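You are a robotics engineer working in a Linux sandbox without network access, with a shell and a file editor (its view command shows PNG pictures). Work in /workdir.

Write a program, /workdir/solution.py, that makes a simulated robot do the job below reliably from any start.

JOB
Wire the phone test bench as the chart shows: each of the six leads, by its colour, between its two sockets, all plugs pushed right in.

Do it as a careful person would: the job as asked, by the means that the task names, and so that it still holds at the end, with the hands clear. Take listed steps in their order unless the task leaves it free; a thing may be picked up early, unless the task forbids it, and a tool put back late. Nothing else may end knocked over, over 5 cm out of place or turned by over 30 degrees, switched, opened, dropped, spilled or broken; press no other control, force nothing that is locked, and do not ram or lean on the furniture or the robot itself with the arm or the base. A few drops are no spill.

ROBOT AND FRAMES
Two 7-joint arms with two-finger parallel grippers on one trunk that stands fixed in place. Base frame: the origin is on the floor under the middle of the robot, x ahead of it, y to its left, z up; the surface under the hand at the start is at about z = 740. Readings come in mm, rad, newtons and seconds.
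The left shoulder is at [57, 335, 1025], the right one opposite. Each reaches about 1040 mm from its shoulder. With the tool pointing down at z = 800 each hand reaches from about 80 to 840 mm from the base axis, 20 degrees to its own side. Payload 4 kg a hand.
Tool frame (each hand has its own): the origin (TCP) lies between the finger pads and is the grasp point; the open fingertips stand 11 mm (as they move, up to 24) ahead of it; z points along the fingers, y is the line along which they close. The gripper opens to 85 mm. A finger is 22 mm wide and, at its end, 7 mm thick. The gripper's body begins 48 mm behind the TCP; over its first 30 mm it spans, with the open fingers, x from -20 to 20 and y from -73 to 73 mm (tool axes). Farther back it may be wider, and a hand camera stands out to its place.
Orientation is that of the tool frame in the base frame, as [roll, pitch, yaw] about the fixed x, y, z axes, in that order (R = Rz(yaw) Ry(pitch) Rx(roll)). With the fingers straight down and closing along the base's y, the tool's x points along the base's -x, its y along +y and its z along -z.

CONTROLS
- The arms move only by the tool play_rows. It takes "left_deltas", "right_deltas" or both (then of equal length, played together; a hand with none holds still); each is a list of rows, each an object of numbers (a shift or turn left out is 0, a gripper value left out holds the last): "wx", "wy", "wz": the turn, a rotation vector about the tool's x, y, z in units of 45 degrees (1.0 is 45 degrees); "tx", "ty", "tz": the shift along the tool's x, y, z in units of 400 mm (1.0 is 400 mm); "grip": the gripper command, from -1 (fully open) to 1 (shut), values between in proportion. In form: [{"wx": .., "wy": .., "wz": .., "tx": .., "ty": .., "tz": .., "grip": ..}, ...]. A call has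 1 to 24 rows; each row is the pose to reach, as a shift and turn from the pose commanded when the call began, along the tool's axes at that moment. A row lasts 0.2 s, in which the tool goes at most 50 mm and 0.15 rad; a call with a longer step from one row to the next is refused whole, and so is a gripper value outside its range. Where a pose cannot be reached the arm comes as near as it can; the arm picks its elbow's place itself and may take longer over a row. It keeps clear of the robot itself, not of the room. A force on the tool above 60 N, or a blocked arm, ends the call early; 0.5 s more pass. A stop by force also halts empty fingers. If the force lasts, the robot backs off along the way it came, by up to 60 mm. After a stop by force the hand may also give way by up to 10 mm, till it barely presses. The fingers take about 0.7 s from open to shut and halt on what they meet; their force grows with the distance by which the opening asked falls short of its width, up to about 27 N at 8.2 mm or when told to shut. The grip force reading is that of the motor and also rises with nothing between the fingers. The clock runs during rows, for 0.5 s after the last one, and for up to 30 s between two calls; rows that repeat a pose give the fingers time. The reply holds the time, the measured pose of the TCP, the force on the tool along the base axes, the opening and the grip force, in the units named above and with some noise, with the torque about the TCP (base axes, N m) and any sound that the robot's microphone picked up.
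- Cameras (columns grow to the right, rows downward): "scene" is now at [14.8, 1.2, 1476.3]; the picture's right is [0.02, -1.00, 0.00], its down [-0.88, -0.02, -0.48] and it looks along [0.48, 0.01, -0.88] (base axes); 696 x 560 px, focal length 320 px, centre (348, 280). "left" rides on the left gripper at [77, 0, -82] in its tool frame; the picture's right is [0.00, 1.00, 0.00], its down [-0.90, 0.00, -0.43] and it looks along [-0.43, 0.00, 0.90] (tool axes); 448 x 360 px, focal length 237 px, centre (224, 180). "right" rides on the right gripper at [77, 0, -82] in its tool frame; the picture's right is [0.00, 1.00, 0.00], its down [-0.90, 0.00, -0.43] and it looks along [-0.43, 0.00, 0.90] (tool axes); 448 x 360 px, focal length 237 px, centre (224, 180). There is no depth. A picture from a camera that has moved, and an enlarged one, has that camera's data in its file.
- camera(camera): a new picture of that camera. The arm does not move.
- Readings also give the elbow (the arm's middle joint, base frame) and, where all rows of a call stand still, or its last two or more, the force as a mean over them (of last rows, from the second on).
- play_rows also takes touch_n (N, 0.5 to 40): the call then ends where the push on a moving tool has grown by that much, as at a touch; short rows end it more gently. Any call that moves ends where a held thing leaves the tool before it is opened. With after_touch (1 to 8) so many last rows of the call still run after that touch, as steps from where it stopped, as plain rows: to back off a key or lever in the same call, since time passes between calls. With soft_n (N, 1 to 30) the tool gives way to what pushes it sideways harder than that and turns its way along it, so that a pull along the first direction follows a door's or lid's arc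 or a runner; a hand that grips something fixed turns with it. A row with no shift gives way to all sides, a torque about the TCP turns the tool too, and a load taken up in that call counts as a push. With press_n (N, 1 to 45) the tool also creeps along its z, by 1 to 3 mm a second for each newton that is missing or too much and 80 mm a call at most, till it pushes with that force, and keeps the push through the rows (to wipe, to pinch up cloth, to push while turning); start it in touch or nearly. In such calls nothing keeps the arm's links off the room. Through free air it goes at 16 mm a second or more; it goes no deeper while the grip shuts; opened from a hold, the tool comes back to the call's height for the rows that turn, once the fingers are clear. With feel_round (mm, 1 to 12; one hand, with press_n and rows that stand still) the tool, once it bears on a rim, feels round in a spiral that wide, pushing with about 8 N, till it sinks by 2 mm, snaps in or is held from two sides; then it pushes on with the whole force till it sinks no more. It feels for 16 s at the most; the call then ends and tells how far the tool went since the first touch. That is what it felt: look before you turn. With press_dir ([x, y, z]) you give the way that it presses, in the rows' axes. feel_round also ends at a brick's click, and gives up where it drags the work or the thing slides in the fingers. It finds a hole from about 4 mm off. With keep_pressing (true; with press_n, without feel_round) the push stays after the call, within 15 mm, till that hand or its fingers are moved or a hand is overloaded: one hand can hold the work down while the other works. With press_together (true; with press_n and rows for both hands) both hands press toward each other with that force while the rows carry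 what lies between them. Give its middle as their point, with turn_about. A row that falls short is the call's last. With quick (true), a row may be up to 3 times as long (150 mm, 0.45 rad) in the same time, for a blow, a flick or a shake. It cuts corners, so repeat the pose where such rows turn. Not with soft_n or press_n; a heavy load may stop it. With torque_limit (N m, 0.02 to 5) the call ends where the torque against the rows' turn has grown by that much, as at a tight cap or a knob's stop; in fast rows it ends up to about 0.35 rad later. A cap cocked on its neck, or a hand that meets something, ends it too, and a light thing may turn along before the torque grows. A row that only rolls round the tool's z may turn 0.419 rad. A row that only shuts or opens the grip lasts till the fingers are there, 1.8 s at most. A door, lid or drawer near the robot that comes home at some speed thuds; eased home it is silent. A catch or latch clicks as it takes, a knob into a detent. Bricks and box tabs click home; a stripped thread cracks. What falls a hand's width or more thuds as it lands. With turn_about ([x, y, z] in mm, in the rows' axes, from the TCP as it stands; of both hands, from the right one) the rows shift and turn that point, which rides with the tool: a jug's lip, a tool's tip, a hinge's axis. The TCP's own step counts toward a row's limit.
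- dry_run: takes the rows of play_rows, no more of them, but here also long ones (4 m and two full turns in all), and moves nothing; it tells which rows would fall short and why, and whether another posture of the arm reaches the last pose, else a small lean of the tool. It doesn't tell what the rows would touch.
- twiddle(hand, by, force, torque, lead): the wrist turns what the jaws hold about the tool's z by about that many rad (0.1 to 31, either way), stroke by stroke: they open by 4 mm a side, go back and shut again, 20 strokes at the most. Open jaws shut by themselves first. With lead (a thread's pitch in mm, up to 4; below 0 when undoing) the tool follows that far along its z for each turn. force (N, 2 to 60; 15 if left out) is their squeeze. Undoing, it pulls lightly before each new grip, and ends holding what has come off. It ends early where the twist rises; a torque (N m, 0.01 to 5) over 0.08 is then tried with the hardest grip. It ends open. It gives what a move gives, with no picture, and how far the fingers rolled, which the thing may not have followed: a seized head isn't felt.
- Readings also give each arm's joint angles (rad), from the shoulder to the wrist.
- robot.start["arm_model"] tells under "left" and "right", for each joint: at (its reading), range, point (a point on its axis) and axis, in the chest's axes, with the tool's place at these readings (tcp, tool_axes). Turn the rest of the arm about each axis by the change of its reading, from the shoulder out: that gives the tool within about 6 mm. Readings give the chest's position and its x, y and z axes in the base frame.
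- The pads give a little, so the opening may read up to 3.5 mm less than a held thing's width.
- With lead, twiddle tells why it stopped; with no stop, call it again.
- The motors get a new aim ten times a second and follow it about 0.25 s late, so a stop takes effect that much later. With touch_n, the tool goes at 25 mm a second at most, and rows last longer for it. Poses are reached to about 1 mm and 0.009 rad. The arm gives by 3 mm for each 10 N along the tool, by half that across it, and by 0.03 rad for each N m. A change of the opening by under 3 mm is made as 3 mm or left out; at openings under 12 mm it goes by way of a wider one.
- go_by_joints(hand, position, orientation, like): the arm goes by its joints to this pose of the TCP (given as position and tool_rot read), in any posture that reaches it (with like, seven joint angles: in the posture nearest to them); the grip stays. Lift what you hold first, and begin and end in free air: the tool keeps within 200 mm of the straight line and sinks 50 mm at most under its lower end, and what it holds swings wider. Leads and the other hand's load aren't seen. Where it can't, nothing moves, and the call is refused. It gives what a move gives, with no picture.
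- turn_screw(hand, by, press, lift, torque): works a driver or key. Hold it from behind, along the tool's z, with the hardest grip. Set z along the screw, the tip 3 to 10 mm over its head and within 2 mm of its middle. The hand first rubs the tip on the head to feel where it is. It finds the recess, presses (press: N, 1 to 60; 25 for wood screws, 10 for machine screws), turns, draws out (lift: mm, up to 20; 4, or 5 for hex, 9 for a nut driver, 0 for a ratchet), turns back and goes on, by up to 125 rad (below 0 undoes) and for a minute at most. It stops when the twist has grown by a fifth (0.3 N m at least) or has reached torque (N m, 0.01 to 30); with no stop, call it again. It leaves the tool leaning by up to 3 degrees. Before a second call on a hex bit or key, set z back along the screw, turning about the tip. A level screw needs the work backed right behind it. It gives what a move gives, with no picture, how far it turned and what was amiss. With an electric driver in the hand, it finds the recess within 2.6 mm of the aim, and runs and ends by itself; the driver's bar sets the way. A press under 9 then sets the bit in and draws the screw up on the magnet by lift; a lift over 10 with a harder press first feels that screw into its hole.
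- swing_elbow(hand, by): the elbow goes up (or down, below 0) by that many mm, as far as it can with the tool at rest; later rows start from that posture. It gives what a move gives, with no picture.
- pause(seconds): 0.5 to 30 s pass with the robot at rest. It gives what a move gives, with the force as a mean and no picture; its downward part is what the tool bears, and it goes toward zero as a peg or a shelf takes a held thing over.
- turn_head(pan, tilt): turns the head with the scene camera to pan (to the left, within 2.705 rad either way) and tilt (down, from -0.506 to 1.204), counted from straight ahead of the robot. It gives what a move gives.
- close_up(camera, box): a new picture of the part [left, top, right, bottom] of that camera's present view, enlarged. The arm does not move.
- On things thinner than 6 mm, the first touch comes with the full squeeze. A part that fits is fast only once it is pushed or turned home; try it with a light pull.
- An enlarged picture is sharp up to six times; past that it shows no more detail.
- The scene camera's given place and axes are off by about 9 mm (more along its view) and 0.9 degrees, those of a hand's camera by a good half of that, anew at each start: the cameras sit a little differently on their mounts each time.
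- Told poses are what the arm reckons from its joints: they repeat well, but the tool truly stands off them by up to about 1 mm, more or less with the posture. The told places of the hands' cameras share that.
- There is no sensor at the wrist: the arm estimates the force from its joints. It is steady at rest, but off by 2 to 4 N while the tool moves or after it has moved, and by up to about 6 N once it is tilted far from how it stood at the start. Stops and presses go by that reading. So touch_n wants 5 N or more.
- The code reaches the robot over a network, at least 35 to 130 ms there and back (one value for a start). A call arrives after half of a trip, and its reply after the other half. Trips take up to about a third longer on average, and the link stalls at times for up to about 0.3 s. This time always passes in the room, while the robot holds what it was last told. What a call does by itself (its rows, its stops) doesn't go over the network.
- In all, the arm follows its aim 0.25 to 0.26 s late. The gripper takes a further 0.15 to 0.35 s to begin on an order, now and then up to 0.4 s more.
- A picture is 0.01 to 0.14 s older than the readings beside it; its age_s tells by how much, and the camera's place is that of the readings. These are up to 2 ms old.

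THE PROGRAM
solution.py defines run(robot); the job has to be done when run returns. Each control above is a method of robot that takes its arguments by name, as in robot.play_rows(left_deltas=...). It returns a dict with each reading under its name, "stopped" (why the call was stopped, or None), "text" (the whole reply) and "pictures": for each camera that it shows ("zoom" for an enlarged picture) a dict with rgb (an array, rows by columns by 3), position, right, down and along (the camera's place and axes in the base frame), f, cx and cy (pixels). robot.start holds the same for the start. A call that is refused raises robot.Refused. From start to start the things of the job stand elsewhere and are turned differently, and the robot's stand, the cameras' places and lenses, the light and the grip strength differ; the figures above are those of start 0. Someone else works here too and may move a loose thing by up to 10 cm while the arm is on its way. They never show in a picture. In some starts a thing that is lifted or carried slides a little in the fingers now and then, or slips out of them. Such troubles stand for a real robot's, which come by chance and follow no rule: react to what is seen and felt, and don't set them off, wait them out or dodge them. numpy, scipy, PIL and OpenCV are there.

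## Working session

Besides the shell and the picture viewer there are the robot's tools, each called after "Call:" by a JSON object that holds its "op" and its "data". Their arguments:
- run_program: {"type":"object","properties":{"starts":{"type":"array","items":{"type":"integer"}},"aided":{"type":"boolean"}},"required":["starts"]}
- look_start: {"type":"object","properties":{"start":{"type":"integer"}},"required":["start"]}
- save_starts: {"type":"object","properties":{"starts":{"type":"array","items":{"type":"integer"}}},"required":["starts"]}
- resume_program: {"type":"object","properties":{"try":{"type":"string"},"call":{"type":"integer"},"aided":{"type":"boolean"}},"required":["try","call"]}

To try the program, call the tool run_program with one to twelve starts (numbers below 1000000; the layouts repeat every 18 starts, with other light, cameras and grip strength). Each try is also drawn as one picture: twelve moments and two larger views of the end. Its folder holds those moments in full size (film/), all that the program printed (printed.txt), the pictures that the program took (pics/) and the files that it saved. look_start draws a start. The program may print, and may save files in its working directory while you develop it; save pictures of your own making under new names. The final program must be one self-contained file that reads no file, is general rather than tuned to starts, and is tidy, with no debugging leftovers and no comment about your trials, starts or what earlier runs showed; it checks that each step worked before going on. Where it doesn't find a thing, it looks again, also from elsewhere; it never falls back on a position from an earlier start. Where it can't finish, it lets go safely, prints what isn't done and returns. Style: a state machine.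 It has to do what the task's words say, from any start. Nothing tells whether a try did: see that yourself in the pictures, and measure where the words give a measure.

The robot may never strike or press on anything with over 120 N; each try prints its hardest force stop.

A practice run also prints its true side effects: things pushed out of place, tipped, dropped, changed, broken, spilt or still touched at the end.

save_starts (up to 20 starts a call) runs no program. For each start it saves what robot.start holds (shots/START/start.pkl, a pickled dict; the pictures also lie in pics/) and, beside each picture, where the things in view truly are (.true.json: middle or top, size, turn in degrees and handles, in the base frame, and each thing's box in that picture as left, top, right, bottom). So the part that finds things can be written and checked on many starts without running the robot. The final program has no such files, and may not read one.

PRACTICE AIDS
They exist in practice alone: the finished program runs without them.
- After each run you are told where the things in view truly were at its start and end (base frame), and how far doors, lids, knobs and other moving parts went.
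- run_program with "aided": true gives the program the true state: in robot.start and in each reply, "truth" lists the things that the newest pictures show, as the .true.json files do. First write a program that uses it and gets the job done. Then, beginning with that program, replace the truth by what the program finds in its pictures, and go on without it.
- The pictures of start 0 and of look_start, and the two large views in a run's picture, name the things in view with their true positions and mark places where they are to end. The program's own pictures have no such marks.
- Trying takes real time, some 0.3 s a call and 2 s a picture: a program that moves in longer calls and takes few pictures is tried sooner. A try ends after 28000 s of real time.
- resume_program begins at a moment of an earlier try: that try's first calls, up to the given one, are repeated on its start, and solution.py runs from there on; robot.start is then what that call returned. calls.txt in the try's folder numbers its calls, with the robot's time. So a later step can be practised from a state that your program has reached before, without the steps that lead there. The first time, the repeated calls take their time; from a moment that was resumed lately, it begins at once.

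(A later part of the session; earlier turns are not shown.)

```bash
cd /workdir/dev; cat src/10_base.py src/20_arm.py
```

```text
"""Wire the phone test bench: six leads, twelve plugs, one plug at a time.

The sockets face up and the plugs lie flat.  A plug is therefore taken by its
sides with the hand leaning back over its cord, turned upright, and pushed in
with the hand leaning the other way.  Lengths are in mm, in the base frame
unless a name says otherwise.
"""
from collections import Counter, namedtuple
from itertools import product

import cv2
import numpy as np
from scipy import ndimage, sparse
from scipy.optimize import least_squares
from scipy.sparse.csgraph import dijkstra
from scipy.spatial.transform import Rotation

# ---------------------------------------------------------------- the equipment

X, Y, Z = np.eye(3)
TABLE_Z = 740.0

# A plug's frame: origin in the middle of the body's front face, x towards the
# tip, y across its width, z through its thickness.
Shape = namedtuple("Shape", "length width height bevel pin pin_width pin_height")
SHAPES = {
    "banana": Shape(27.9, 11.0, 11.0, 1.8, 16.0, 3.8, 3.8),
    "usb_a": Shape(25.9, 16.0, 8.9, 1.2, 8.8, 12.2, 4.6),
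    "usb_c": Shape(25.9, 13.0, 8.9, 1.2, 6.8, 8.6, 2.6),
}
NECK = 9.0   # the length of the sleeve between a plug's body and its cord

# The bench's frame: origin on the table under the row of sockets, y along the row.
Socket = namedtuple("Socket", "kind y z")
SOCKETS = {
    "earth point": Socket("banana", 335.0, 30.0),
    "supply earth": Socket("banana", 245.0, 64.0),
    "supply minus": Socket("banana", 207.0, 64.0),
    "supply plus": Socket("banana", 169.0, 64.0),
    "supply usb": Socket("usb_a", 128.0, 64.0),
    "meter in": Socket("banana", 39.0, 46.0),
    "meter out": Socket("banana", -9.0, 46.0),
    "tester in": Socket("usb_a", -94.0, 31.5),
    "tester out": Socket("usb_a", -136.0, 31.5),
    "phone plus": Socket("banana", -223.0, 33.0),
    "phone minus": Socket("banana", -265.0, 33.0),
    "phone usb": Socket("usb_c", -319.0, 33.0),
}
Case = namedtuple("Case", "right left back height paint")
CASES = [
    Case(308, 362, 45, 30, (70, 130, 85)),
    Case(104, 266, 125, 64, (205, 205, 195)),
    Case(-32, 62, 105, 46, (70, 70, 72)),
    Case(-156, -75, 65, 32, (100, 80, 160)),
    Case(-352, -198, 125, 33, (120, 125, 132)),
]
CASE_FRONT = -17.0
TABLE_EDGE = -265.0
TABLE_PAINT = (185, 152, 108)

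# The wiring chart: each lead's two sockets, and the length of its cord.
Lead = namedtuple("Lead", "sockets length")
CHART = {
    "green": Lead(("earth point", "supply earth"), 250.0),
    "red": Lead(("supply plus", "meter in"), 270.0),
    "white": Lead(("supply usb", "tester in"), 345.0),
    "yellow": Lead(("meter out", "phone plus"), 355.0),
    "blue": Lead(("tester out", "phone usb"), 315.0),
    "black": Lead(("supply minus", "phone minus"), 590.0),
}
COLOUR_OF = {socket: colour for colour, lead in CHART.items() for socket in lead.sockets}
OTHER_END = {lead.sockets[i]: lead.sockets[1 - i] for lead in CHART.values() for i in (0, 1)}


class Trouble(Exception):
    """A step did not work; the state machine decides how to go on."""


# --------------------------------------------------------------------- geometry

def unit(v):
    v = np.asarray(v, float)
    return v / (np.linalg.norm(v, axis=-1, keepdims=True) + 1e-12)


def turn(axis, degrees):
    return Rotation.from_rotvec(np.radians(degrees) * unit(axis)).as_matrix()


def heading_of(direction):
    return np.degrees(np.arctan2(direction[1], direction[0]))


def axes_from(x, z):
    """Right-handed axes with this x, and z as near to the given one as can be."""
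    x = unit(x)
    y = unit(np.cross(z, x))
    return np.column_stack([x, y, np.cross(x, y)])


def rotation_vector(matrix):
    v = np.stack([matrix[..., 2, 1] - matrix[..., 1, 2], matrix[..., 0, 2] - matrix[..., 2, 0],
                  matrix[..., 1, 0] - matrix[..., 0, 1]], -1)
    cosine = np.trace(matrix, axis1=-2, axis2=-1) - 1
    return unit(v) * np.arctan2(np.linalg.norm(v, axis=-1), cosine)[..., None]


class Pose:
    """A position p and axes R."""

    def __init__(self, p, R):
        self.p, self.R = np.asarray(p, float), np.asarray(R, float)

    def __matmul__(self, other):
        return Pose(self.p + self.R @ other.p, self.R @ other.R)

    def __add__(self, shift):
        return Pose(self.p + shift, self.R)

    def __sub__(self, shift):
        return Pose(self.p - shift, self.R)

    def inverse(self):
        return Pose(-self.R.T @ self.p, self.R.T)

    def at(self, *points):
        """Where a point, given as x, y, z, or an array of points of this frame is."""
        return self.p + np.asarray(points if len(points) == 3 else points[0], float) @ self.R.T

    def steps_to(self, other, stride, swing):
        """Evenly spaced poses up to the other one, or that many if swing is None."""
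        twist = Rotation.from_matrix(self.R.T @ other.R).as_rotvec()
        count = stride if swing is None else int(np.ceil(max(
            np.linalg.norm(other.p - self.p) / stride, np.linalg.norm(twist) / swing, 1e-3)))
        shares = np.arange(1, count + 1) / count
        turns = Rotation.from_rotvec(shares[:, None] * twist).as_matrix()
        return [Pose(self.p + s * (other.p - self.p), self.R @ T) for s, T in zip(shares, turns)]


DOWN = axes_from(-X, -Z)


# --------------------------------------------------------------------- pictures

class Picture:
    """A picture with its camera's pose, which can be set right by a calibration."""

    def __init__(self, data, error=np.zeros(6)):
        self.data = data
        self.rgb = np.asarray(data["rgb"])[..., :3]
        self.focal, self.centre = data["f"], np.array([data["cx"], data["cy"]])
        self.size = np.array(self.rgb.shape[1::-1])
        axes = np.column_stack([data["right"], data["down"], data["along"]])
        self.told = Pose(data["position"], Rotation.from_matrix(axes).as_matrix())
        self.pose = self.told @ Pose(error[:3], Rotation.from_rotvec(error[3:]).as_matrix())

    def project(self, points):
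        local = (np.asarray(points, float) - self.pose.p) @ self.pose.R
        return self.focal * local[..., :2] / np.maximum(local[..., 2:], 1.0) + self.centre

    def shows(self, points, border=0.0):
        pixels = self.project(points)
        return np.all((pixels > border) & (pixels < self.size - border), axis=-1)

    def mm_per_pixel(self, point):
        return (point - self.pose.p) @ self.pose.R[:, 2] / self.focal

    def sample(self, points, image=None):
        """The image's values where a two-dimensional array of points appears."""
        return sample(self.rgb if image is None else image, self.project(points))


def sample(image, pixels):
    where = (pixels - 0.5).astype(np.float32)
    return cv2.remap(image, where, None, cv2.INTER_LINEAR, borderMode=cv2.BORDER_REPLICATE)


def level_grid(corner, size, step):
    """Points of a level rectangle; the first index runs along x, the second along y."""
    xs, ys = np.arange(0, size[0] + 1e-6, step), np.arange(0, size[1] + 1e-6, step)
    return corner + xs[:, None, None] * X + ys[None, :, None] * Y


def edge_field(image, blur, floor):
    """Each pixel's edge direction as (cos 2a, sin 2a), of length near 1 on a clear edge."""
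    smooth = cv2.GaussianBlur(np.sqrt(image.astype(np.float32)), (0, 0), blur)
    down, right = np.gradient(smooth, axis=(0, 1))
    field = np.stack([(right ** 2 - down ** 2).sum(-1), (2 * right * down).sum(-1)], -1)
    return field / (np.linalg.norm(field, axis=-1, keepdims=True) + floor)


class Cameras:
    """Takes pictures and keeps what is known of each camera's mounting error."""

    def __init__(self, robot):
        self.robot = robot
        self.error = {name: np.zeros(6) for name in ("scene", "left", "right")}
        self.gain = {name: np.ones(3) for name in self.error}

    def whole(self, name):
        return Picture(self.robot.camera(camera=name)["pictures"][name], self.error[name])

    def enlarge(self, name, view, points):
        """A close-up of the part of that camera's present view that holds the points."""
        pixels = view.project(points)
        low, high = pixels.min(0), pixels.max(0)
        half = view.size * np.clip(np.max((high - low) / view.size), 1 / 6, 1) / 2
        middle = np.clip((low + high) / 2, half, view.size - half)
        box = [round(float(v), 1) for v in np.r_[middle - half, middle + half]]
        return Picture(self.robot.close_up(camera=name, box=box)["pictures"]["zoom"], self.error[name])


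def cube_round(point, half):
    return point + np.array(list(product((-1, 1), repeat=3))) * half


# ------------------------------------------------------------- arms and the room

FINGER_END = 23.5     # how far the nearly shut fingertips stand ahead of the TCP
FINGER_HALF = 11.0    # half a finger's width
OPENING = 14.0        # how much wider than a plug the fingers come down
PARKING = np.array([-1.1, 0.3, -0.6, 1.4, 0.17, 1.5, 1.3])   # out of the head camera's way
JOINT_ROOM = np.array([1.0, 1.0, 1.0, 2.5, 1.0, 1.5, 1.0])   # weights of the joints' margins


def hand_balls(gap):
    """Balls (x, y, z, radius) in the tool frame that cover the hand; the fingertips first."""
    half = gap / 2
    fingers = [(7, half + 4, 19.5, 4), (6, half + 7, 10, 6.5), (6, half + 7, -5, 7),
               (6, half + 11, -22, 10), (4, half + 25, -27, 10), (5, half / 2 + 42, -46, 13),
               (4, half / 4 + 55, -66, 12)]
    balls = [(sx * x, sy * y, z, r) for x, y, z, r in fingers for sx in (-1, 1) for sy in (-1, 1)]
    for side in (-1, 1):
        balls += [(0, 20 * side, -66, 22), (-44, 9 * side, -92, 14), (-44, 9 * side, -110, 14),
                  (56, 24 * side, -152, 28)]
    balls += [(0, 0, -95, 34), (0, 0, -125, 39), (0, 0, -165, 41), (0, 0, -210, 46), (0, 0, -255, 48),
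              (81, 0, -98, 19), (55, 0, -113, 11)]
    return np.array(balls, float)


class Chain:
    """An arm's kinematics, for one posture or for an array of them."""

    def __init__(self, start, name):
        model = start["arm_model"][name]
        chest = Pose(start["chest position"], np.array(start["chest axes"]).T)
        self.rest, self.limits = np.array(model["at"]), np.array(model["range"])
        self.points, self.axes = chest.at(model["point"]), unit(np.array(model["axis"]) @ chest.R.T)
        self.tool = chest @ Pose(model["tcp"], Rotation.from_matrix(np.array(model["tool_axes"]).T).as_matrix())
        self.cross = np.array([np.cross(axis, -np.eye(3)) for axis in self.axes])

    def forward(self, q):
        """The tool's position and axes, and each joint's point and axis."""
        change = (np.asarray(q, float) - self.rest)[..., None, None]
        turns = np.eye(3) + np.sin(change) * self.cross + (1 - np.cos(change)) * (self.cross @ self.cross)
        R = np.broadcast_to(np.eye(3), change.shape[:-3] + (3, 3))
        shift, points, axes = 0.0, [], []
        for i in range(7):
            points.append(R @ self.points[i] + shift)
            axes.append(R @ self.axes[i])
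            R = R @ turns[..., i, :, :]
            shift = points[-1] - R @ self.points[i]
        return R @ self.tool.p + shift, R @ self.tool.R, np.stack(points, -2), np.stack(axes, -2)

    def solve(self, q, p, R, rounds, bounded=False):
        """Least joint motion to a pose, as the arm does it: postures, and how far they miss."""
        for _ in range(rounds):
            at, axes_now, points, axes = self.forward(q)
            columns = np.concatenate([np.cross(axes, at[..., None, :] - points) / 300, axes], -1)
            miss = np.concatenate([(p - at) / 300, rotation_vector(R @ axes_now.swapaxes(-1, -2))], -1)
            normal = columns.swapaxes(-1, -2) @ columns + 5e-4 * np.eye(6)
            step = (columns @ np.linalg.solve(normal, miss[..., None]))[..., 0]
            q = q + step / np.maximum(1, 2 * np.abs(step).max(-1, keepdims=True))
            if bounded:
                q = np.clip(q, *self.limits.T)
        return q, np.linalg.norm(miss, axis=-1)

    def margin(self, q):
        """How far a posture is from the joints' ends and from a straight elbow (rad)."""
        room = np.minimum(q - self.limits[:, 0], self.limits[:, 1] - q) * JOINT_ROOM
        return np.minimum(room.min(-1), q[..., 3] - 0.3)

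    def balls(self, q):
        """Balls that cover the upper arm and the forearm."""
        points = self.forward(q)[2]
        shoulder, elbow, wrist = points[..., 1:2, :], points[..., 3:4, :], points[..., 5:6, :]
        shares = np.array([[0.35], [0.68], [1.0]])
        centres = np.concatenate([shoulder + shares * (elbow - shoulder), elbow + shares * (wrist - elbow)], -2)
        return centres, np.full(6, 58.0)


class Room:
    """What hands and arms have to keep clear of, as boxes (low corner, high corner)."""

    def __init__(self):
        self.boxes = np.array([[(-90, -90, 0), (90, 90, 1600)]], float)

    def furnish(self, origin, plugged):
        """Put in the instruments, the standing plugs, the chart and the next workplaces."""
        boxes = [[(CASE_FRONT, c.right, 0), (c.back, c.left, c.height)] for c in CASES]
        boxes += [[(78, 108, 0), (108, 166, 80)], [(40, -352, 0), (125, -198, 47)],
                  [(170, -1500, 0), (500, -620, 320)], [(150, 560, 0), (500, 1500, 320)],
                  [(TABLE_EDGE, 545, 0), (500, 1500, 50)], [(-90, 590, 0), (500, 1500, 230)],
                  [(-110, -1500, 0), (500, -600, 80)]]
        boxes += [[(125 + step, -310, 0), (500, 340, 50 + 1.75 * step)] for step in range(0, 150, 30)]
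        for name in plugged:
            socket = SOCKETS[name]
            boxes.append([(-6, socket.y - 8, 0), (6, socket.y + 8, socket.z + 42)])
        self.boxes = np.concatenate([self.boxes[:1], np.array(boxes, float) + origin])

    def clearance(self, centres, radii, table=True):
        """The least gap between the balls (last axis but one of centres) and the room."""
        flat = centres.reshape(-1, 3)
        low, high = flat.min(0) - radii.max() - 60, flat.max(0) + radii.max() + 60
        gaps = centres[..., 2] - TABLE_Z if table else np.full(centres.shape[:-1], 1e3)
        for box in self.boxes[np.all((self.boxes[:, 0] < high) & (self.boxes[:, 1] > low), axis=1)]:
            outside = np.maximum(np.maximum(box[0] - centres, centres - box[1]), 0)
            gaps = np.minimum(gaps, np.sqrt((outside ** 2).sum(-1)))
        return (gaps - radii).min(-1)

    def hand_clearance(self, p, R, gap):
        """The same for a hand at these poses; its fingers may come down to the table."""
        balls = hand_balls(gap)
        centres = p[..., None, :] + balls[:, :3] @ R.swapaxes(-1, -2)
        return np.minimum(self.clearance(centres[..., :12, :], balls[:12, 3], table=False),
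                          self.clearance(centres[..., 12:, :], balls[12:, 3]))


class Arm:
    """One arm: its readings, the pose last commanded, and its moves."""

    def __init__(self, robot, name, room, cameras):
        self.robot, self.name, self.room, self.cameras = robot, name, room, cameras
        self.side = 1 if name == "left" else -1
        self.chain = Chain(robot.start, name)
        self.reading = robot.start
        self.aim = self.pose
        self.first_picture = robot.start["pictures"][name]
        self.mount = self.pose.inverse() @ Picture(self.first_picture).told
        self.other = None
        self.parked = False
        self.snapped = False   # whether a plug has been heard to snap home
        self.middles = []      # how far to the side the camera has seen the middle of the jaws

    @property
    def pose(self):
        rot = Rotation.from_euler("xyz", self.reading[self.name + "_tool_rot"])
        return Pose(self.reading[self.name + "_position"], rot.as_matrix())

    @property
    def joints(self):
        return np.array(self.reading[self.name + "_joint angles"])

    @property
    def gap(self):
        return self.reading[self.name + "_finger_gap"]

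    @property
    def force(self):
        return np.array(self.reading[self.name + "_wrist_force"])

    def play(self, poses, gap=None, **options):
        """Go through the poses, one a row; returns why the arm stopped short, or None."""
        for first in range(0, len(poses), 20):
            part, rows = poses[first:first + 20], []
            for pose in part:
                step = self.aim.inverse() @ pose
                values = np.r_[step.p / 400, Rotation.from_matrix(step.R).as_rotvec() / (np.pi / 4)]
                rows.append(dict(zip(("tx", "ty", "tz", "wx", "wy", "wz"), map(float, values))))
                if gap is not None:
                    rows[-1]["grip"] = float(np.clip(1 - gap / 42.5, -1, 1))
            self.reading = self.robot.play_rows(**{self.name + "_deltas": rows}, **options)
            self.parked = False
            self.snapped |= "snap" in str(self.reading.get("heard"))
            self.aim = self.pose if self.reading["stopped"] else part[-1]
            if self.reading["stopped"]:
                return self.reading["stopped"]
        return None

    def rows_through(self, stations, stride, swing):
        poses = [self.aim]
        for station in stations:
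            poses += poses[-1].steps_to(station, stride, swing)
        return poses[1:]

    def move(self, *stations, stride=30.0, swing=0.12, rest=1, gap=None, **options):
        """Move in straight lines through free air, and make sure of having arrived."""
        stop = self.play(self.rows_through(stations, stride, swing) + [stations[-1]] * rest, gap, **options)
        if stop or np.linalg.norm(self.pose.p - stations[-1].p) > 8:
            self.aim = self.pose
            raise Trouble(f"the {self.name} arm did not arrive: {stop or 'out of reach'}")

    def press(self, pose):
        """Aim at a pose just past a contact; the arm's own give makes the force."""
        self.play(self.rows_through([pose], 1.5, 0.03) + [pose] * 2)

    def set_gap(self, gap):
        self.play([self.aim], gap)

    def look(self, points):
        """A close-up of the points from the hand's camera, and the tool's pose in it."""
        camera = self.pose @ self.mount
        view = dict(self.first_picture, position=camera.p, **dict(zip(("right", "down", "along"), camera.R.T)))
        picture = self.cameras.enlarge(self.name, Picture(view, self.cameras.error[self.name]), points)
        return picture, picture.told @ self.mount.inverse()

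    def body_clearance(self, q):
        """The least gap between the arm's links and the room or the other arm."""
        centres, radii = self.chain.balls(q)
        p, R = self.chain.forward(q)[:2]
        hand = p[..., None, :] + np.array([[0, 0, -60.0], [0, 0, -170]]) @ R.swapaxes(-1, -2)
        others = np.vstack([self.other.chain.balls(self.other.joints)[0], self.other.chain.points[:2],
                            self.other.pose.at([(0, 0, -30), (0, 0, -160)])])
        apart = np.linalg.norm(np.concatenate([centres, hand], -2)[..., None, :] - others, axis=-1)
        return np.minimum(self.room.clearance(centres, radii), apart.min((-1, -2)) - 140)

    def postures(self, p, R, count):
        """Up to count elbow-up postures for each pose: the postures and their poses' indices."""
        rng = np.random.default_rng(count)
        seeds = rng.uniform([-1.2, 0.4, -1.7, 1.0, -2.6, -1.6, -2.6], [1.2, 1.4, 0.7, 2.3, 2.6, 1.6, 2.6],
                            (len(p) * count, 7))
        index = np.repeat(np.arange(len(p)), count)
        q, miss = self.chain.solve(seeds, p[index], R[index], 14, True)
        elbow = self.chain.forward(q)[2][:, 3]
        good = (miss < 2e-3) & (q[:, 1] > 0.15) & (np.abs(q[:, 2]) < 2.0) & (self.chain.margin(q) > 0.08)
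        good &= (elbow[:, 2] > TABLE_Z + 270) & (elbow[:, 1] * self.side > 0)
        return q[good], index[good]

    def swing_is_clear(self, start, end):
        """Whether going by the joints from one posture to another keeps off the room."""
        q = start + np.linspace(0, 1, 25)[:, None] * (end - start)
        p, R = self.chain.forward(q)[:2]
        hand, body = self.room.hand_clearance(p, R, 40.0), self.body_clearance(q)
        lowest = min(p[0, 2], p[-1, 2], TABLE_Z + 200) - 15
        return (hand.min() > min(hand[0], hand[-1], 30) - 8 and p[:, 2].min() > lowest
                and body.min() > min(body[0] - 2, 0))

    def swing(self, posture, depth=0):
        """Go by the joints, in several legs where the arm refuses a long one."""
        p, R = self.chain.forward(posture)[:2]
        angles = Rotation.from_matrix(R).as_euler("xyz")
        try:
            self.reading = self.robot.go_by_joints(hand=self.name, position=p.tolist(),
                                                   orientation=angles.tolist(), like=posture.tolist())
        except self.robot.Refused as refusal:
            if depth == 3:
                raise Trouble(f"the {self.name} arm refuses: {refusal}") from None
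            self.swing((self.joints + posture) / 2, depth + 1)
            self.swing(posture, depth + 1)
            return
        self.parked = False
        self.aim = self.pose if self.reading["stopped"] else Pose(p, R)
        if self.reading["stopped"]:
            raise Trouble(f"the {self.name} arm was stopped: {self.reading['stopped']}")

    def raised(self, posture):
        """The posture after lifting the hand to well above everything on the table."""
        p, R = self.chain.forward(posture)[:2]
        for height in np.linspace(p[2], max(p[2], TABLE_Z + 300), 6):
            higher, miss = self.chain.solve(posture, np.r_[p[:2], height], R, 4)
            if miss > 0.01 or self.chain.margin(higher) < 0.03 or self.body_clearance(higher) < 2:
                break
            posture = higher
        return posture

    def can_follow(self, poses, gap=None, start=None):
        """Whether the arm can go through the poses, from where it is or from a posture.

        With the fingers' gap given, the hand has to keep off the room as well.
        """
        q = self.joints if start is None else start
        for pose in poses:
            q, miss = self.chain.solve(q, pose.p, pose.R, 3)
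            if (miss > 0.01 or self.chain.margin(q) < 0.02 or self.body_clearance(q) < 0
                    or gap and self.room.hand_clearance(pose.p, pose.R, gap) < 1):
                return False
        return True

    def withdraw(self):
        """Draw the fingers back out of any loop of cord, feeling for a snag, but never in under the leads."""
        back = unit(np.minimum(-self.aim.R[:, 2], (0, 1, 1)))
        for direction in (back, unit(back + Z), Z):
            goal = self.aim + 90 * direction
            if self.can_follow(self.aim.steps_to(goal, 4, None), self.gap):
                stop = self.play(self.rows_through([goal], 5, 0.1), touch_n=9)
                note('  withdraw', direction, stop, self.force)  #DBG
                if not stop:
                    return

    def travel(self, posture):
        """Go to a posture through free air, high over the cords, by the first way that is clear."""
        here, high_here, high_there = self.joints, self.raised(self.joints), self.raised(posture)
        low_here, low_there = (int(self.chain.forward(q)[0][2] < TABLE_Z + 170) for q in (here, posture))
        tucked = (high_here + high_there) / 2 - np.array([0, 0.45, 0, 0, 0, 0, 0])
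        detours = tucked + np.random.default_rng(0).normal(size=(60, 7)) * np.linspace(0, 0.7, 60)[:, None]
        ways = [[high_here] * low_here + [high_there] * low_there, [high_here, high_there]]
        ways += [[high_here, q, high_there] for q in detours if self.chain.margin(q) > 0.05]
        for way in ways:
            legs = [here] + way + [posture]
            if all(self.swing_is_clear(a, b) for a, b in zip(legs, legs[1:])):
                for leg in legs[1:]:
                    if np.abs(leg - self.joints).max() > 0.02:
                        self.swing(leg)
                return
        raise Trouble(f"no clear way for the {self.name} arm")

    def reach(self, pose, *onward):
        """Travel to a pose, in the handiest posture that can go on through some stations; False if there is none."""
        q = self.postures(pose.p[None], pose.R[None], 60)[0]
        if not len(q) or self.room.hand_clearance(pose.p, pose.R, 85.0) < 25:
            return False
        path = [step for a, b in zip((pose,) + onward, onward) for step in a.steps_to(b, 40, 0.2)]
        effort = np.abs(q - self.joints).max(1) - 2 * np.minimum(self.chain.margin(q), 0.3)
        for posture in q[np.argsort(effort)]:
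            if self.body_clearance(posture) > 15 and self.can_follow(path, start=posture):
                try:
                    self.travel(posture)
                except Trouble:
                    return False
                return True
        return False

    def park(self):
        if not self.parked:
            self.travel(PARKING)
            self.parked = True
```

```bash
cd /workdir/dev; cat src/30_bench.py src/50_plan.py
```

```text
# -------------------------------------------------------------------- the bench

def socket_outline(kind):
    """Points, normals and part numbers of a socket's collar and of its metal rim."""
    if kind == "banana":
        angles = np.arange(40) * np.pi / 20
        normals = np.tile(np.column_stack([np.cos(angles), np.sin(angles)]), (2, 1))
        return normals * np.repeat([8.45, 3.2], 40)[:, None], normals, np.repeat([0, 2], 40)
    rim = (3.5, 7.3) if kind == "usb_a" else (2.55, 5.45)
    points, normals, parts = [], [], []
    for (part, half), axis, sign in product(enumerate(((7.0, 11.3), rim)), (0, 1), (-1, 1)):
        along, across = np.eye(2)[1 - axis], sign * np.eye(2)[axis]
        for share in np.linspace(-0.8, 0.8, 10):
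            points.append((across + share * along) * half)
            normals.append(across)
            parts.append(2 * part + axis)
    return np.array(points), np.array(normals), np.array(parts)


def socket_response(picture, place, kind, reach, step):
    """How well a socket's outline fits at each level shift of up to reach from the place."""
    points, normals, _ = socket_outline(kind)
    half = int(13 / step)
    margin = reach + half * step
    patch = picture.sample(level_grid(place - margin * (X + Y), (2 * margin, 2 * margin), step))
    field = edge_field(patch, 1.1, 0.03)
    stamp = np.zeros((2 * half + 1, 2 * half + 1, 2), np.float32)
    cells = np.round(points / step).astype(int) + half
    doubled = np.column_stack([normals[:, 1] ** 2 - normals[:, 0] ** 2, 2 * normals[:, 0] * normals[:, 1]])
    np.add.at(stamp, (cells[:, 0], cells[:, 1]), doubled / len(points))
    return cv2.matchTemplate(field, stamp, cv2.TM_CCORR)


def centre_socket(picture, place, kind):
    """The exact middle of a socket that is nearly at the place, or None if it is not clear."""
    points, normals, parts = socket_outline(kind)
    image = cv2.GaussianBlur(picture.rgb.astype(np.float32), (0, 0), 0.7)
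    offsets = np.linspace(-1.2, 1.2, 33)
    design = np.column_stack([normals, np.eye(4)[parts]])
    for _ in range(2):
        lines = np.pad(points[:, None] + normals[:, None] * offsets[:, None], ((0, 0), (0, 0), (0, 1)))
        change = np.diff(picture.sample(place + lines, image), axis=1)
        edges = np.where(parts[:, None] < 2, np.linalg.norm(change, axis=-1), np.maximum(-change[..., 2], 0))
        peaks = np.maximum(edges - 0.6 * edges.max(1, keepdims=True), 0) + 1e-9
        found = peaks @ (offsets[1:] + offsets[:-1]) / 2 / peaks.sum(1)
        weights = np.ones(len(points))
        for _ in range(5):
            fit = np.linalg.lstsq(design * weights[:, None], found * weights, rcond=None)[0]
            weights = 1 / np.hypot(1, (found - design @ fit) / 0.12)
        place = place + np.r_[fit[:2], 0]
    return place if np.median(np.abs(found - design @ fit)) < 0.2 else None


class Bench:
    """Where the row of sockets is.  Sightings of it also calibrate the three cameras."""

    def __init__(self, cameras):
        self.cameras = cameras
        cameras.error = {name: np.zeros(6) for name in cameras.error}
        self.origin, self.yaw = None, 0.0
        self.offsets = np.zeros((len(SOCKETS), 3))
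        self.sightings = []
        self.misfit = None

    def place(self, name):
        return self.places(self.origin, self.yaw, self.offsets)[list(SOCKETS).index(name)]

    @staticmethod
    def places(origin, yaw, offsets):
        layout = np.array([(0, socket.y, socket.z) for socket in SOCKETS.values()])
        return origin + (layout + offsets) @ turn(Z, yaw).T

    def find_roughly(self, picture):
        """Match the instruments' colours in a view from the head."""
        step, corner, inset = 3.0, np.array([300.0, -650, TABLE_Z + 35]), np.array([70.0, 400, 35])
        view = picture.sample(level_grid(corner, (650, 1300), step)).astype(np.float32)
        model = level_grid(-inset, (170, 810), step)
        paint = np.broadcast_to(np.float32(TABLE_PAINT), model.shape).copy()
        for case in CASES:
            paint[(model[..., 0] > CASE_FRONT - 15) & (model[..., 0] < case.back)
                  & (model[..., 1] > case.right) & (model[..., 1] < case.left)] = case.paint

        def hues(image):
            logs = np.log(image + 10)
            return logs - 0.7 * logs.mean(-1, keepdims=True)

        match = cv2.matchTemplate(hues(view), hues(paint), cv2.TM_CCOEFF_NORMED)
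        cell = np.unravel_index(match.argmax(), match.shape)
        if match.max() < 0.4:
            raise Trouble("the bench is not in view")
        self.origin = corner + np.r_[np.array(cell) * step, 0] + inset * (1, 1, -1)

    def sight(self, camera, picture, reach):
        """Find the sockets in a picture, first all together, then each by itself."""
        step = 0.4
        names = [name for name in SOCKETS if picture.shows(cube_round(self.place(name), (11, 13, 0))).all()]
        if len(names) < 2:
            return 0
        maps = [socket_response(picture, self.place(n), SOCKETS[n].kind, reach, step) for n in names]
        loose = [ndimage.maximum_filter(m, 13) for m in maps]
        spread = np.array([SOCKETS[name].y for name in names])
        spread = (spread - spread.mean()) / max(np.ptp(spread), 1) / step
        best = None
        for stretch, slant in product((0, -6, 6, -12, 12, -18, 18), (0, -6, 6, -12, 12)):
            shifts = np.round(np.outer(spread, (slant, stretch))).astype(int)
            total = sum(ndimage.shift(m, -s, order=0) for m, s in zip(loose, shifts))
            total = ndimage.uniform_filter(total, 7)
            if best is None or total.max() > best[0]:
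                best = total.max(), np.array(np.unravel_index(total.argmax(), total.shape)) + shifts
        count = 0
        for name, response, cell in zip(names, maps, best[1]):
            low = np.clip(cell - 10, 0, len(response) - 1)
            window = response[low[0]:low[0] + 21, low[1]:low[1] + 21]
            peak = low + np.unravel_index(window.argmax(), window.shape)
            place = centre_socket(picture, self.place(name) + np.r_[peak * step - reach, 0], SOCKETS[name].kind)
            if window.max() > 0.4 and place is not None:
                self.sightings.append((camera, list(SOCKETS).index(name), picture, picture.project(place)))
                count += 1
        if count:
            self.adjust()
        return count

    def adjust(self):
        """Fit the cameras' errors and the sockets' places to all sightings."""
        names = list(self.cameras.error)
        camera = np.array([names.index(s[0]) for s in self.sightings])
        socket = np.array([s[1] for s in self.sightings])
        p, R = (np.array([getattr(s[2].told, part) for s in self.sightings]) for part in "pR")
        seen = np.array([(s[3] - s[2].centre) / s[2].focal for s in self.sightings])
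        spread = np.array([[7, 7, 14, 0.012, 0.012, 0.012]] + [[4, 4, 9, 0.007, 0.007, 0.007]] * 2)
        noise = np.where(camera == 0, 0.5, 0.25)[:, None]

        def misses(values):
            errors = values[:18].reshape(3, 6) * spread
            points = self.places(values[18:21], values[21], values[22:].reshape(-1, 3))[socket]
            local = np.einsum("nij,ni->nj", R, points - p) - errors[camera, :3]
            local = Rotation.from_rotvec(-errors[camera, 3:]).apply(local)
            return local[:, :2] - seen * local[:, 2:]

        def residuals(values):
            scaled = misses(values) / noise
            return np.r_[(scaled / (1 + (scaled / 3) ** 2) ** 0.25).ravel(), values[:18],
                         (values[20] - TABLE_Z) / 3, values[21] / 2, values[22:] / 0.3]

        errors = np.array([self.cameras.error[name] for name in names]) / spread
        values = least_squares(residuals, np.r_[errors.ravel(), self.origin, self.yaw, self.offsets.ravel()],
                               method="lm").x
        self.cameras.error = dict(zip(names, values[:18].reshape(3, 6) * spread))
        self.origin, self.yaw, self.offsets = values[18:21], values[21], values[22:].reshape(-1, 3)
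        self.misfit = float(np.percentile(np.linalg.norm(misses(values), axis=1), 80))

    def survey_from_head(self):
        whole = self.cameras.whole("scene")
        self.find_roughly(whole)
        seen = 0
        for middle in (210, -210, 0):
            view = Picture(whole.data, self.cameras.error["scene"])
            picture = self.cameras.enlarge("scene", view, cube_round(self.origin + (0, middle, 45), (40, 165, 20)))
            seen += self.sight("scene", picture, 22)
        if seen < 6:
            raise Trouble("the head's camera does not find the sockets")

    def survey_from_hand(self, arm):
        """Look at the sockets with the wrist turned in several ways, one view of each group."""
        groups = [[(210, 0, 0, 240), (170, 0, -12, 240), (130, -15, -20, 240)],
                  [(150, 55, -5, 230), (190, 45, -15, 230), (110, 30, -25, 230)],
                  [(-70, 0, -35, 230), (0, -25, -35, 230), (60, 0, -35, 230), (100, 0, -20, 230)],
                  [(90, -60, -10, 290), (150, -50, -15, 290), (40, -45, -25, 290)],
                  [(-190, -35, -30, 240), (-130, -45, -35, 260), (-60, -40, -30, 260), (30, -20, -15, 240)]]
        good_views = 0
        for group in groups:
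            for along, yaw, pitch, distance in group:
                target = self.origin + (0, along * arm.side, 50)
                axes = turn(Z, yaw * arm.side) @ turn(Y, pitch) @ DOWN @ arm.mount.R
                if arm.reach(Pose(target - distance * axes[:, 2], axes) @ arm.mount.inverse()):
                    arm.play([arm.aim] * 2)
                    picture = arm.look(cube_round(target, (20, 105, 15)))[0]
                    good_views += self.sight(arm.name, picture, 14 if good_views else 34) >= 2
                    break
        if good_views < 3 or self.misfit > 1.0:
            raise Trouble(f"the {arm.name} camera does not find the sockets")


# ------------------------------------------------------------ planning a transfer

HOVER = 80.0          # how high over its grasp the hand arrives and looks
CORD_START = (-45.0, 0.0, 0.0)   # where a cord begins to bend, in its plug's frame
Transfer = namedtuple("Transfer", "cost arm plug socket lean grasp carry seat posture")


def upright_frame(plug):
    """A lying plug's frame turned so that z is its upper side, and its width in that frame."""
    shape, axis = SHAPES[plug.kind], plug.pose.R[:, 0]
    level = axes_from(axis, Z)
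    if plug.kind == "banana":
        return Pose(plug.pose.p, level), shape.width
    roll = np.degrees(np.arctan2(plug.pose.R[:, 1] @ level[:, 2], plug.pose.R[:, 1] @ level[:, 1]))
    roll = (roll + 90) % 180 - 90
    on_edge = abs(roll) > 60
    roll -= 90 * np.sign(roll) * on_edge
    return Pose(plug.pose.p, level @ turn(X, np.clip(0.5 * roll, -10, 10))), shape.height if on_edge else shape.width


def grasp_pose(frame, lean, floor):
    """The tool's pose on a plug: leaning back over the cord, the fingertips just behind the face."""
    sine, cosine = np.sin(np.radians(lean)), np.cos(np.radians(lean))
    axes = axes_from((cosine, 0, sine), (sine, 0, -cosine))
    tips = np.array([-3 - FINGER_HALF * cosine, 0, FINGER_HALF * sine - 5.5])
    pose = frame @ Pose(tips - FINGER_END * axes[:, 2], axes)
    corners = pose.at([(x, y, FINGER_END) for x in (-FINGER_HALF, FINGER_HALF) for y in (-16, 16)])
    return pose + Z * max(floor - corners[:, 2].min(), 0)


class Planner:
    """Chooses the arm, the lean of the hand and the posture for taking a plug to a socket."""

    def __init__(self, arms, room, bench, table):
        self.arms, self.room, self.bench, self.table = arms, room, bench, table
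        self.offered = {colour: [] for colour in CHART}   # where free plugs were meant to be laid before

    def carry(self, grasp, held, seat, way):
        """Poses from lifting a plug to holding it upright in front of its socket.

        Half way, the hand has made a share of its swing and leans by some degrees: the way.
        """
        lifted = grasp + Z * 50
        front = (seat + 30 * (seat.R[:, 2] + Z)) @ held.inverse()
        heading = heading_of(np.cross(Z, lifted.R[:, 1]))
        swing = (heading_of(np.cross(Z, front.R[:, 1])) - heading + 180) % 360 - 180
        middle = (lifted.p + front.p) / 2
        middle[0] = min(middle[0], self.bench.origin[0] - 75)
        middle[2] = max(lifted.p[2], front.p[2])
        return [lifted, Pose(middle, turn(Z, heading + way[0] * swing) @ turn(Y, way[1]) @ turn(X, 180)), front]

    def seats(self, plug, width, socket):
        """The plug's poses in the socket that are worth trying, each with its cost."""
        shape = SHAPES[plug.kind]
        if plug.kind == "banana":
            yaws = [(yaw, abs(yaw) / 60) for yaw in (0, -25, 25, -50, 50, -80, 80)]
        else:
            yaws = [(0, 0), (180, 2)] if width == shape.width else [(-90, 1), (90, 1)]
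        return [(Pose(self.bench.place(socket), turn(Z, yaw + self.bench.yaw) @ axes_from(-Z, -X)), cost)
                for yaw, cost in yaws]

    def options(self, plug, socket, floor, way):
        """Transfers for which the hand has room, as yet without an arm."""
        frame, width = upright_frame(plug)
        for (seat, cost), lean in product(self.seats(plug, width, socket), (45, 37, 53, 30, 61)):
            grasp = grasp_pose(frame, lean, floor)
            held = grasp.inverse() @ frame
            carry = self.carry(grasp, held, seat, way)
            seated = seat @ held.inverse()
            stations = [grasp + Z * HOVER, grasp] + carry + [seated + Z * 22, seated]
            path = stations[:1]
            for station, count in zip(stations[1:], (2, 1, 5, 5, 1, 1)):
                path += path[-1].steps_to(station, count, None)
            p, R = np.array([pose.p for pose in path]), np.array([pose.R for pose in path])
            room = min(self.room.hand_clearance(p[:3], R[:3], width + OPENING).min(),
                       self.room.hand_clearance(p[3:], R[3:], width + 6).min())
            if room > 1.5:
                cost += abs(lean - 45) / 16 + max(8 - room, 0) / 3
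                yield Transfer(cost, None, plug, socket, lean, grasp, carry, seat, None), p, R

    def best(self, plug, socket, arm=None):
        """The best transfer, or None.  A given arm is to go on from the posture it is in."""
        found, floor = [], self.table.floor_beside(plug)
        for way in ((0.5, 0), (0, 40), (1, -40), (0.5, 45), (0.5, -45)):
            found += filter(None, [self.best_by_way(plug, socket, floor, arm, way)])
            if found and found[-1].cost < 2.5:
                break
        return min(found, key=lambda transfer: transfer.cost, default=None)

    def best_by_way(self, plug, socket, floor, arm, way):
        options = list(self.options(plug, socket, floor, way))
        if not options:
            return None
        p, R = np.array([o[1] for o in options]), np.array([o[2] for o in options])
        best = None
        for candidate in [arm] if arm else self.arms:
            if arm:
                index = np.arange(len(options))
                start = arm.chain.solve(np.tile(arm.joints, (len(index), 1)), p[:, 0], R[:, 0], 8)[0]
            else:
                start, index = candidate.postures(p[:, 0], R[:, 0], 300 // len(options) + 10)
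            if not len(start):
                continue
            q, margin, room = start, np.full(len(start), 0.4), np.full(len(start), 60.0)
            for step in range(p.shape[1]):
                q, miss = candidate.chain.solve(q, p[index, step], R[index, step], 3)
                margin = np.minimum(margin, np.where(miss < 0.02, candidate.chain.margin(q), -1))
                room = np.minimum(room, candidate.body_clearance(q))
            costs = np.array([options[i][0].cost for i in index]) + 20 * (0.4 - margin) ** 2 + (60 - room) / 40
            costs += 0.3 * (start[:, 5] < 0) + 0.1 * np.abs(start - PARKING).max(1)
            costs[(margin < (0.02 if arm else 0.08)) | (room < 10)] = np.inf
            i = costs.argmin()
            if costs[i] < (best.cost if best else np.inf):
                best = options[index[i]][0]._replace(cost=float(costs[i]), arm=candidate, posture=start[i])
        return best

    def stays_handy(self, free, socket, cord_starts):
        """Whether a lead's free plug can still be taken to the socket once its other end has gone this way.

        A cord that is nearly taut also swings the plug round, to point away from the other end.
        """
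        frame, length = upright_frame(free)[0], CHART[free.colour].length
        for start in cord_starts:
            away = (frame.p - start) * (1, 1, 0)
            reach = np.sqrt(max(length ** 2 - (start[2] - frame.p[2]) ** 2, 0))
            if np.linalg.norm(away) > reach:
                frame = Pose(frame.p - away + reach * unit(away), axes_from(away, Z))
        frames = [Pose(frame.p, turn(Z, slew) @ frame.R) for slew in (-8, 8)]
        if np.linalg.norm(away) > 0.75 * reach:
            frames.append(Pose(frame.p, axes_from(unit(away) - 0.25 * X, Z)))
        note('  free', frame.p - self.bench.origin, [round(heading_of(f.R[:, 0])) for f in frames], [bool(self.best(free._replace(pose=f), socket)) for f in frames])  #DBG
        return all(self.best(free._replace(pose=frame), socket) for frame in frames)

    def laying_spots(self, socket, side):
        """Over which spots to let a lead hang, so that its free plug can be taken afterwards; the best first.

        The cord arches to the side that it came from, so the plug comes to lie a little
        farther round to that side, as far from the socket as the cord lets it.
        """
        colour, other, spots, second_best = COLOUR_OF[socket], OTHER_END[socket], [], []
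        length, foot = CHART[colour].length, self.bench.origin + (0, SOCKETS[socket].y, 5)
        for angle, sign in product(range(6, 82, 5), (-1, 1)):
            axes = turn(Z, 180 - sign * angle)
            frame = Pose(foot + (length - SOCKETS[socket].z) * axes[:, 0], axes)
            x, y, _ = frame.p - self.bench.origin
            if TABLE_EDGE + 45 < x < -110 and abs(y) < 440:
                used = sum(np.linalg.norm(frame.p - place) < 30 for place in self.offered[colour])
                cost = (abs(x + 160) / 40 + 4 * (side * sign < 0) + 2 * used + max(37 - angle, 0) / 8
                        + self.table.clutter(colour, frame, (-45, 15), 25) / 150)
                spots.append((cost, frame, sign))
        for _, frame, sign in sorted(spots, key=lambda spot: spot[0])[:16]:
            askew = [Pose(frame.p + 15 * X, frame.R @ turn(Z, sign * slew)) for slew in (-8, 24)]
            handy = [self.best(Plug(colour, SOCKETS[other].kind, pose, 1.0), other) for pose in askew]
            spot = foot + 0.85 * length * turn(Z, sign * 1800 / length) @ frame.R[:, 0]
            if all(handy):
                self.offered[colour].append(frame.p)
                yield spot
            elif any(handy):
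                second_best.append((frame.p, spot))
        for place, spot in second_best:
            self.offered[colour].append(place)
            yield spot

    def pinches(self, colour, plugs):
        """Upright poses of a hand in which it can pinch a lead's cord, the best first."""
        found = []
        for piece, flip in product(self.table.cord_pieces(colour), (0, 180)):
            pose = Pose(np.r_[piece.p[:2], self.bench.origin[2] + FINGER_END + 0.8], turn(Z, flip) @ piece.R @ DOWN)
            room = self.room.hand_clearance(pose.p, pose.R, 4 + OPENING)
            from_plug = min((np.linalg.norm(plug.pose.p - piece.p) for plug in plugs), default=70)
            if room > 2 and from_plug > 45:
                found.append((max(12 - room, 0) / 3 + abs(from_plug - 70) / 40
                              + self.table.clutter(colour, piece, (-12, 12), 17) / 20, pose))
        return [pose for _, pose in sorted(found, key=lambda pinch: pinch[0])]
```

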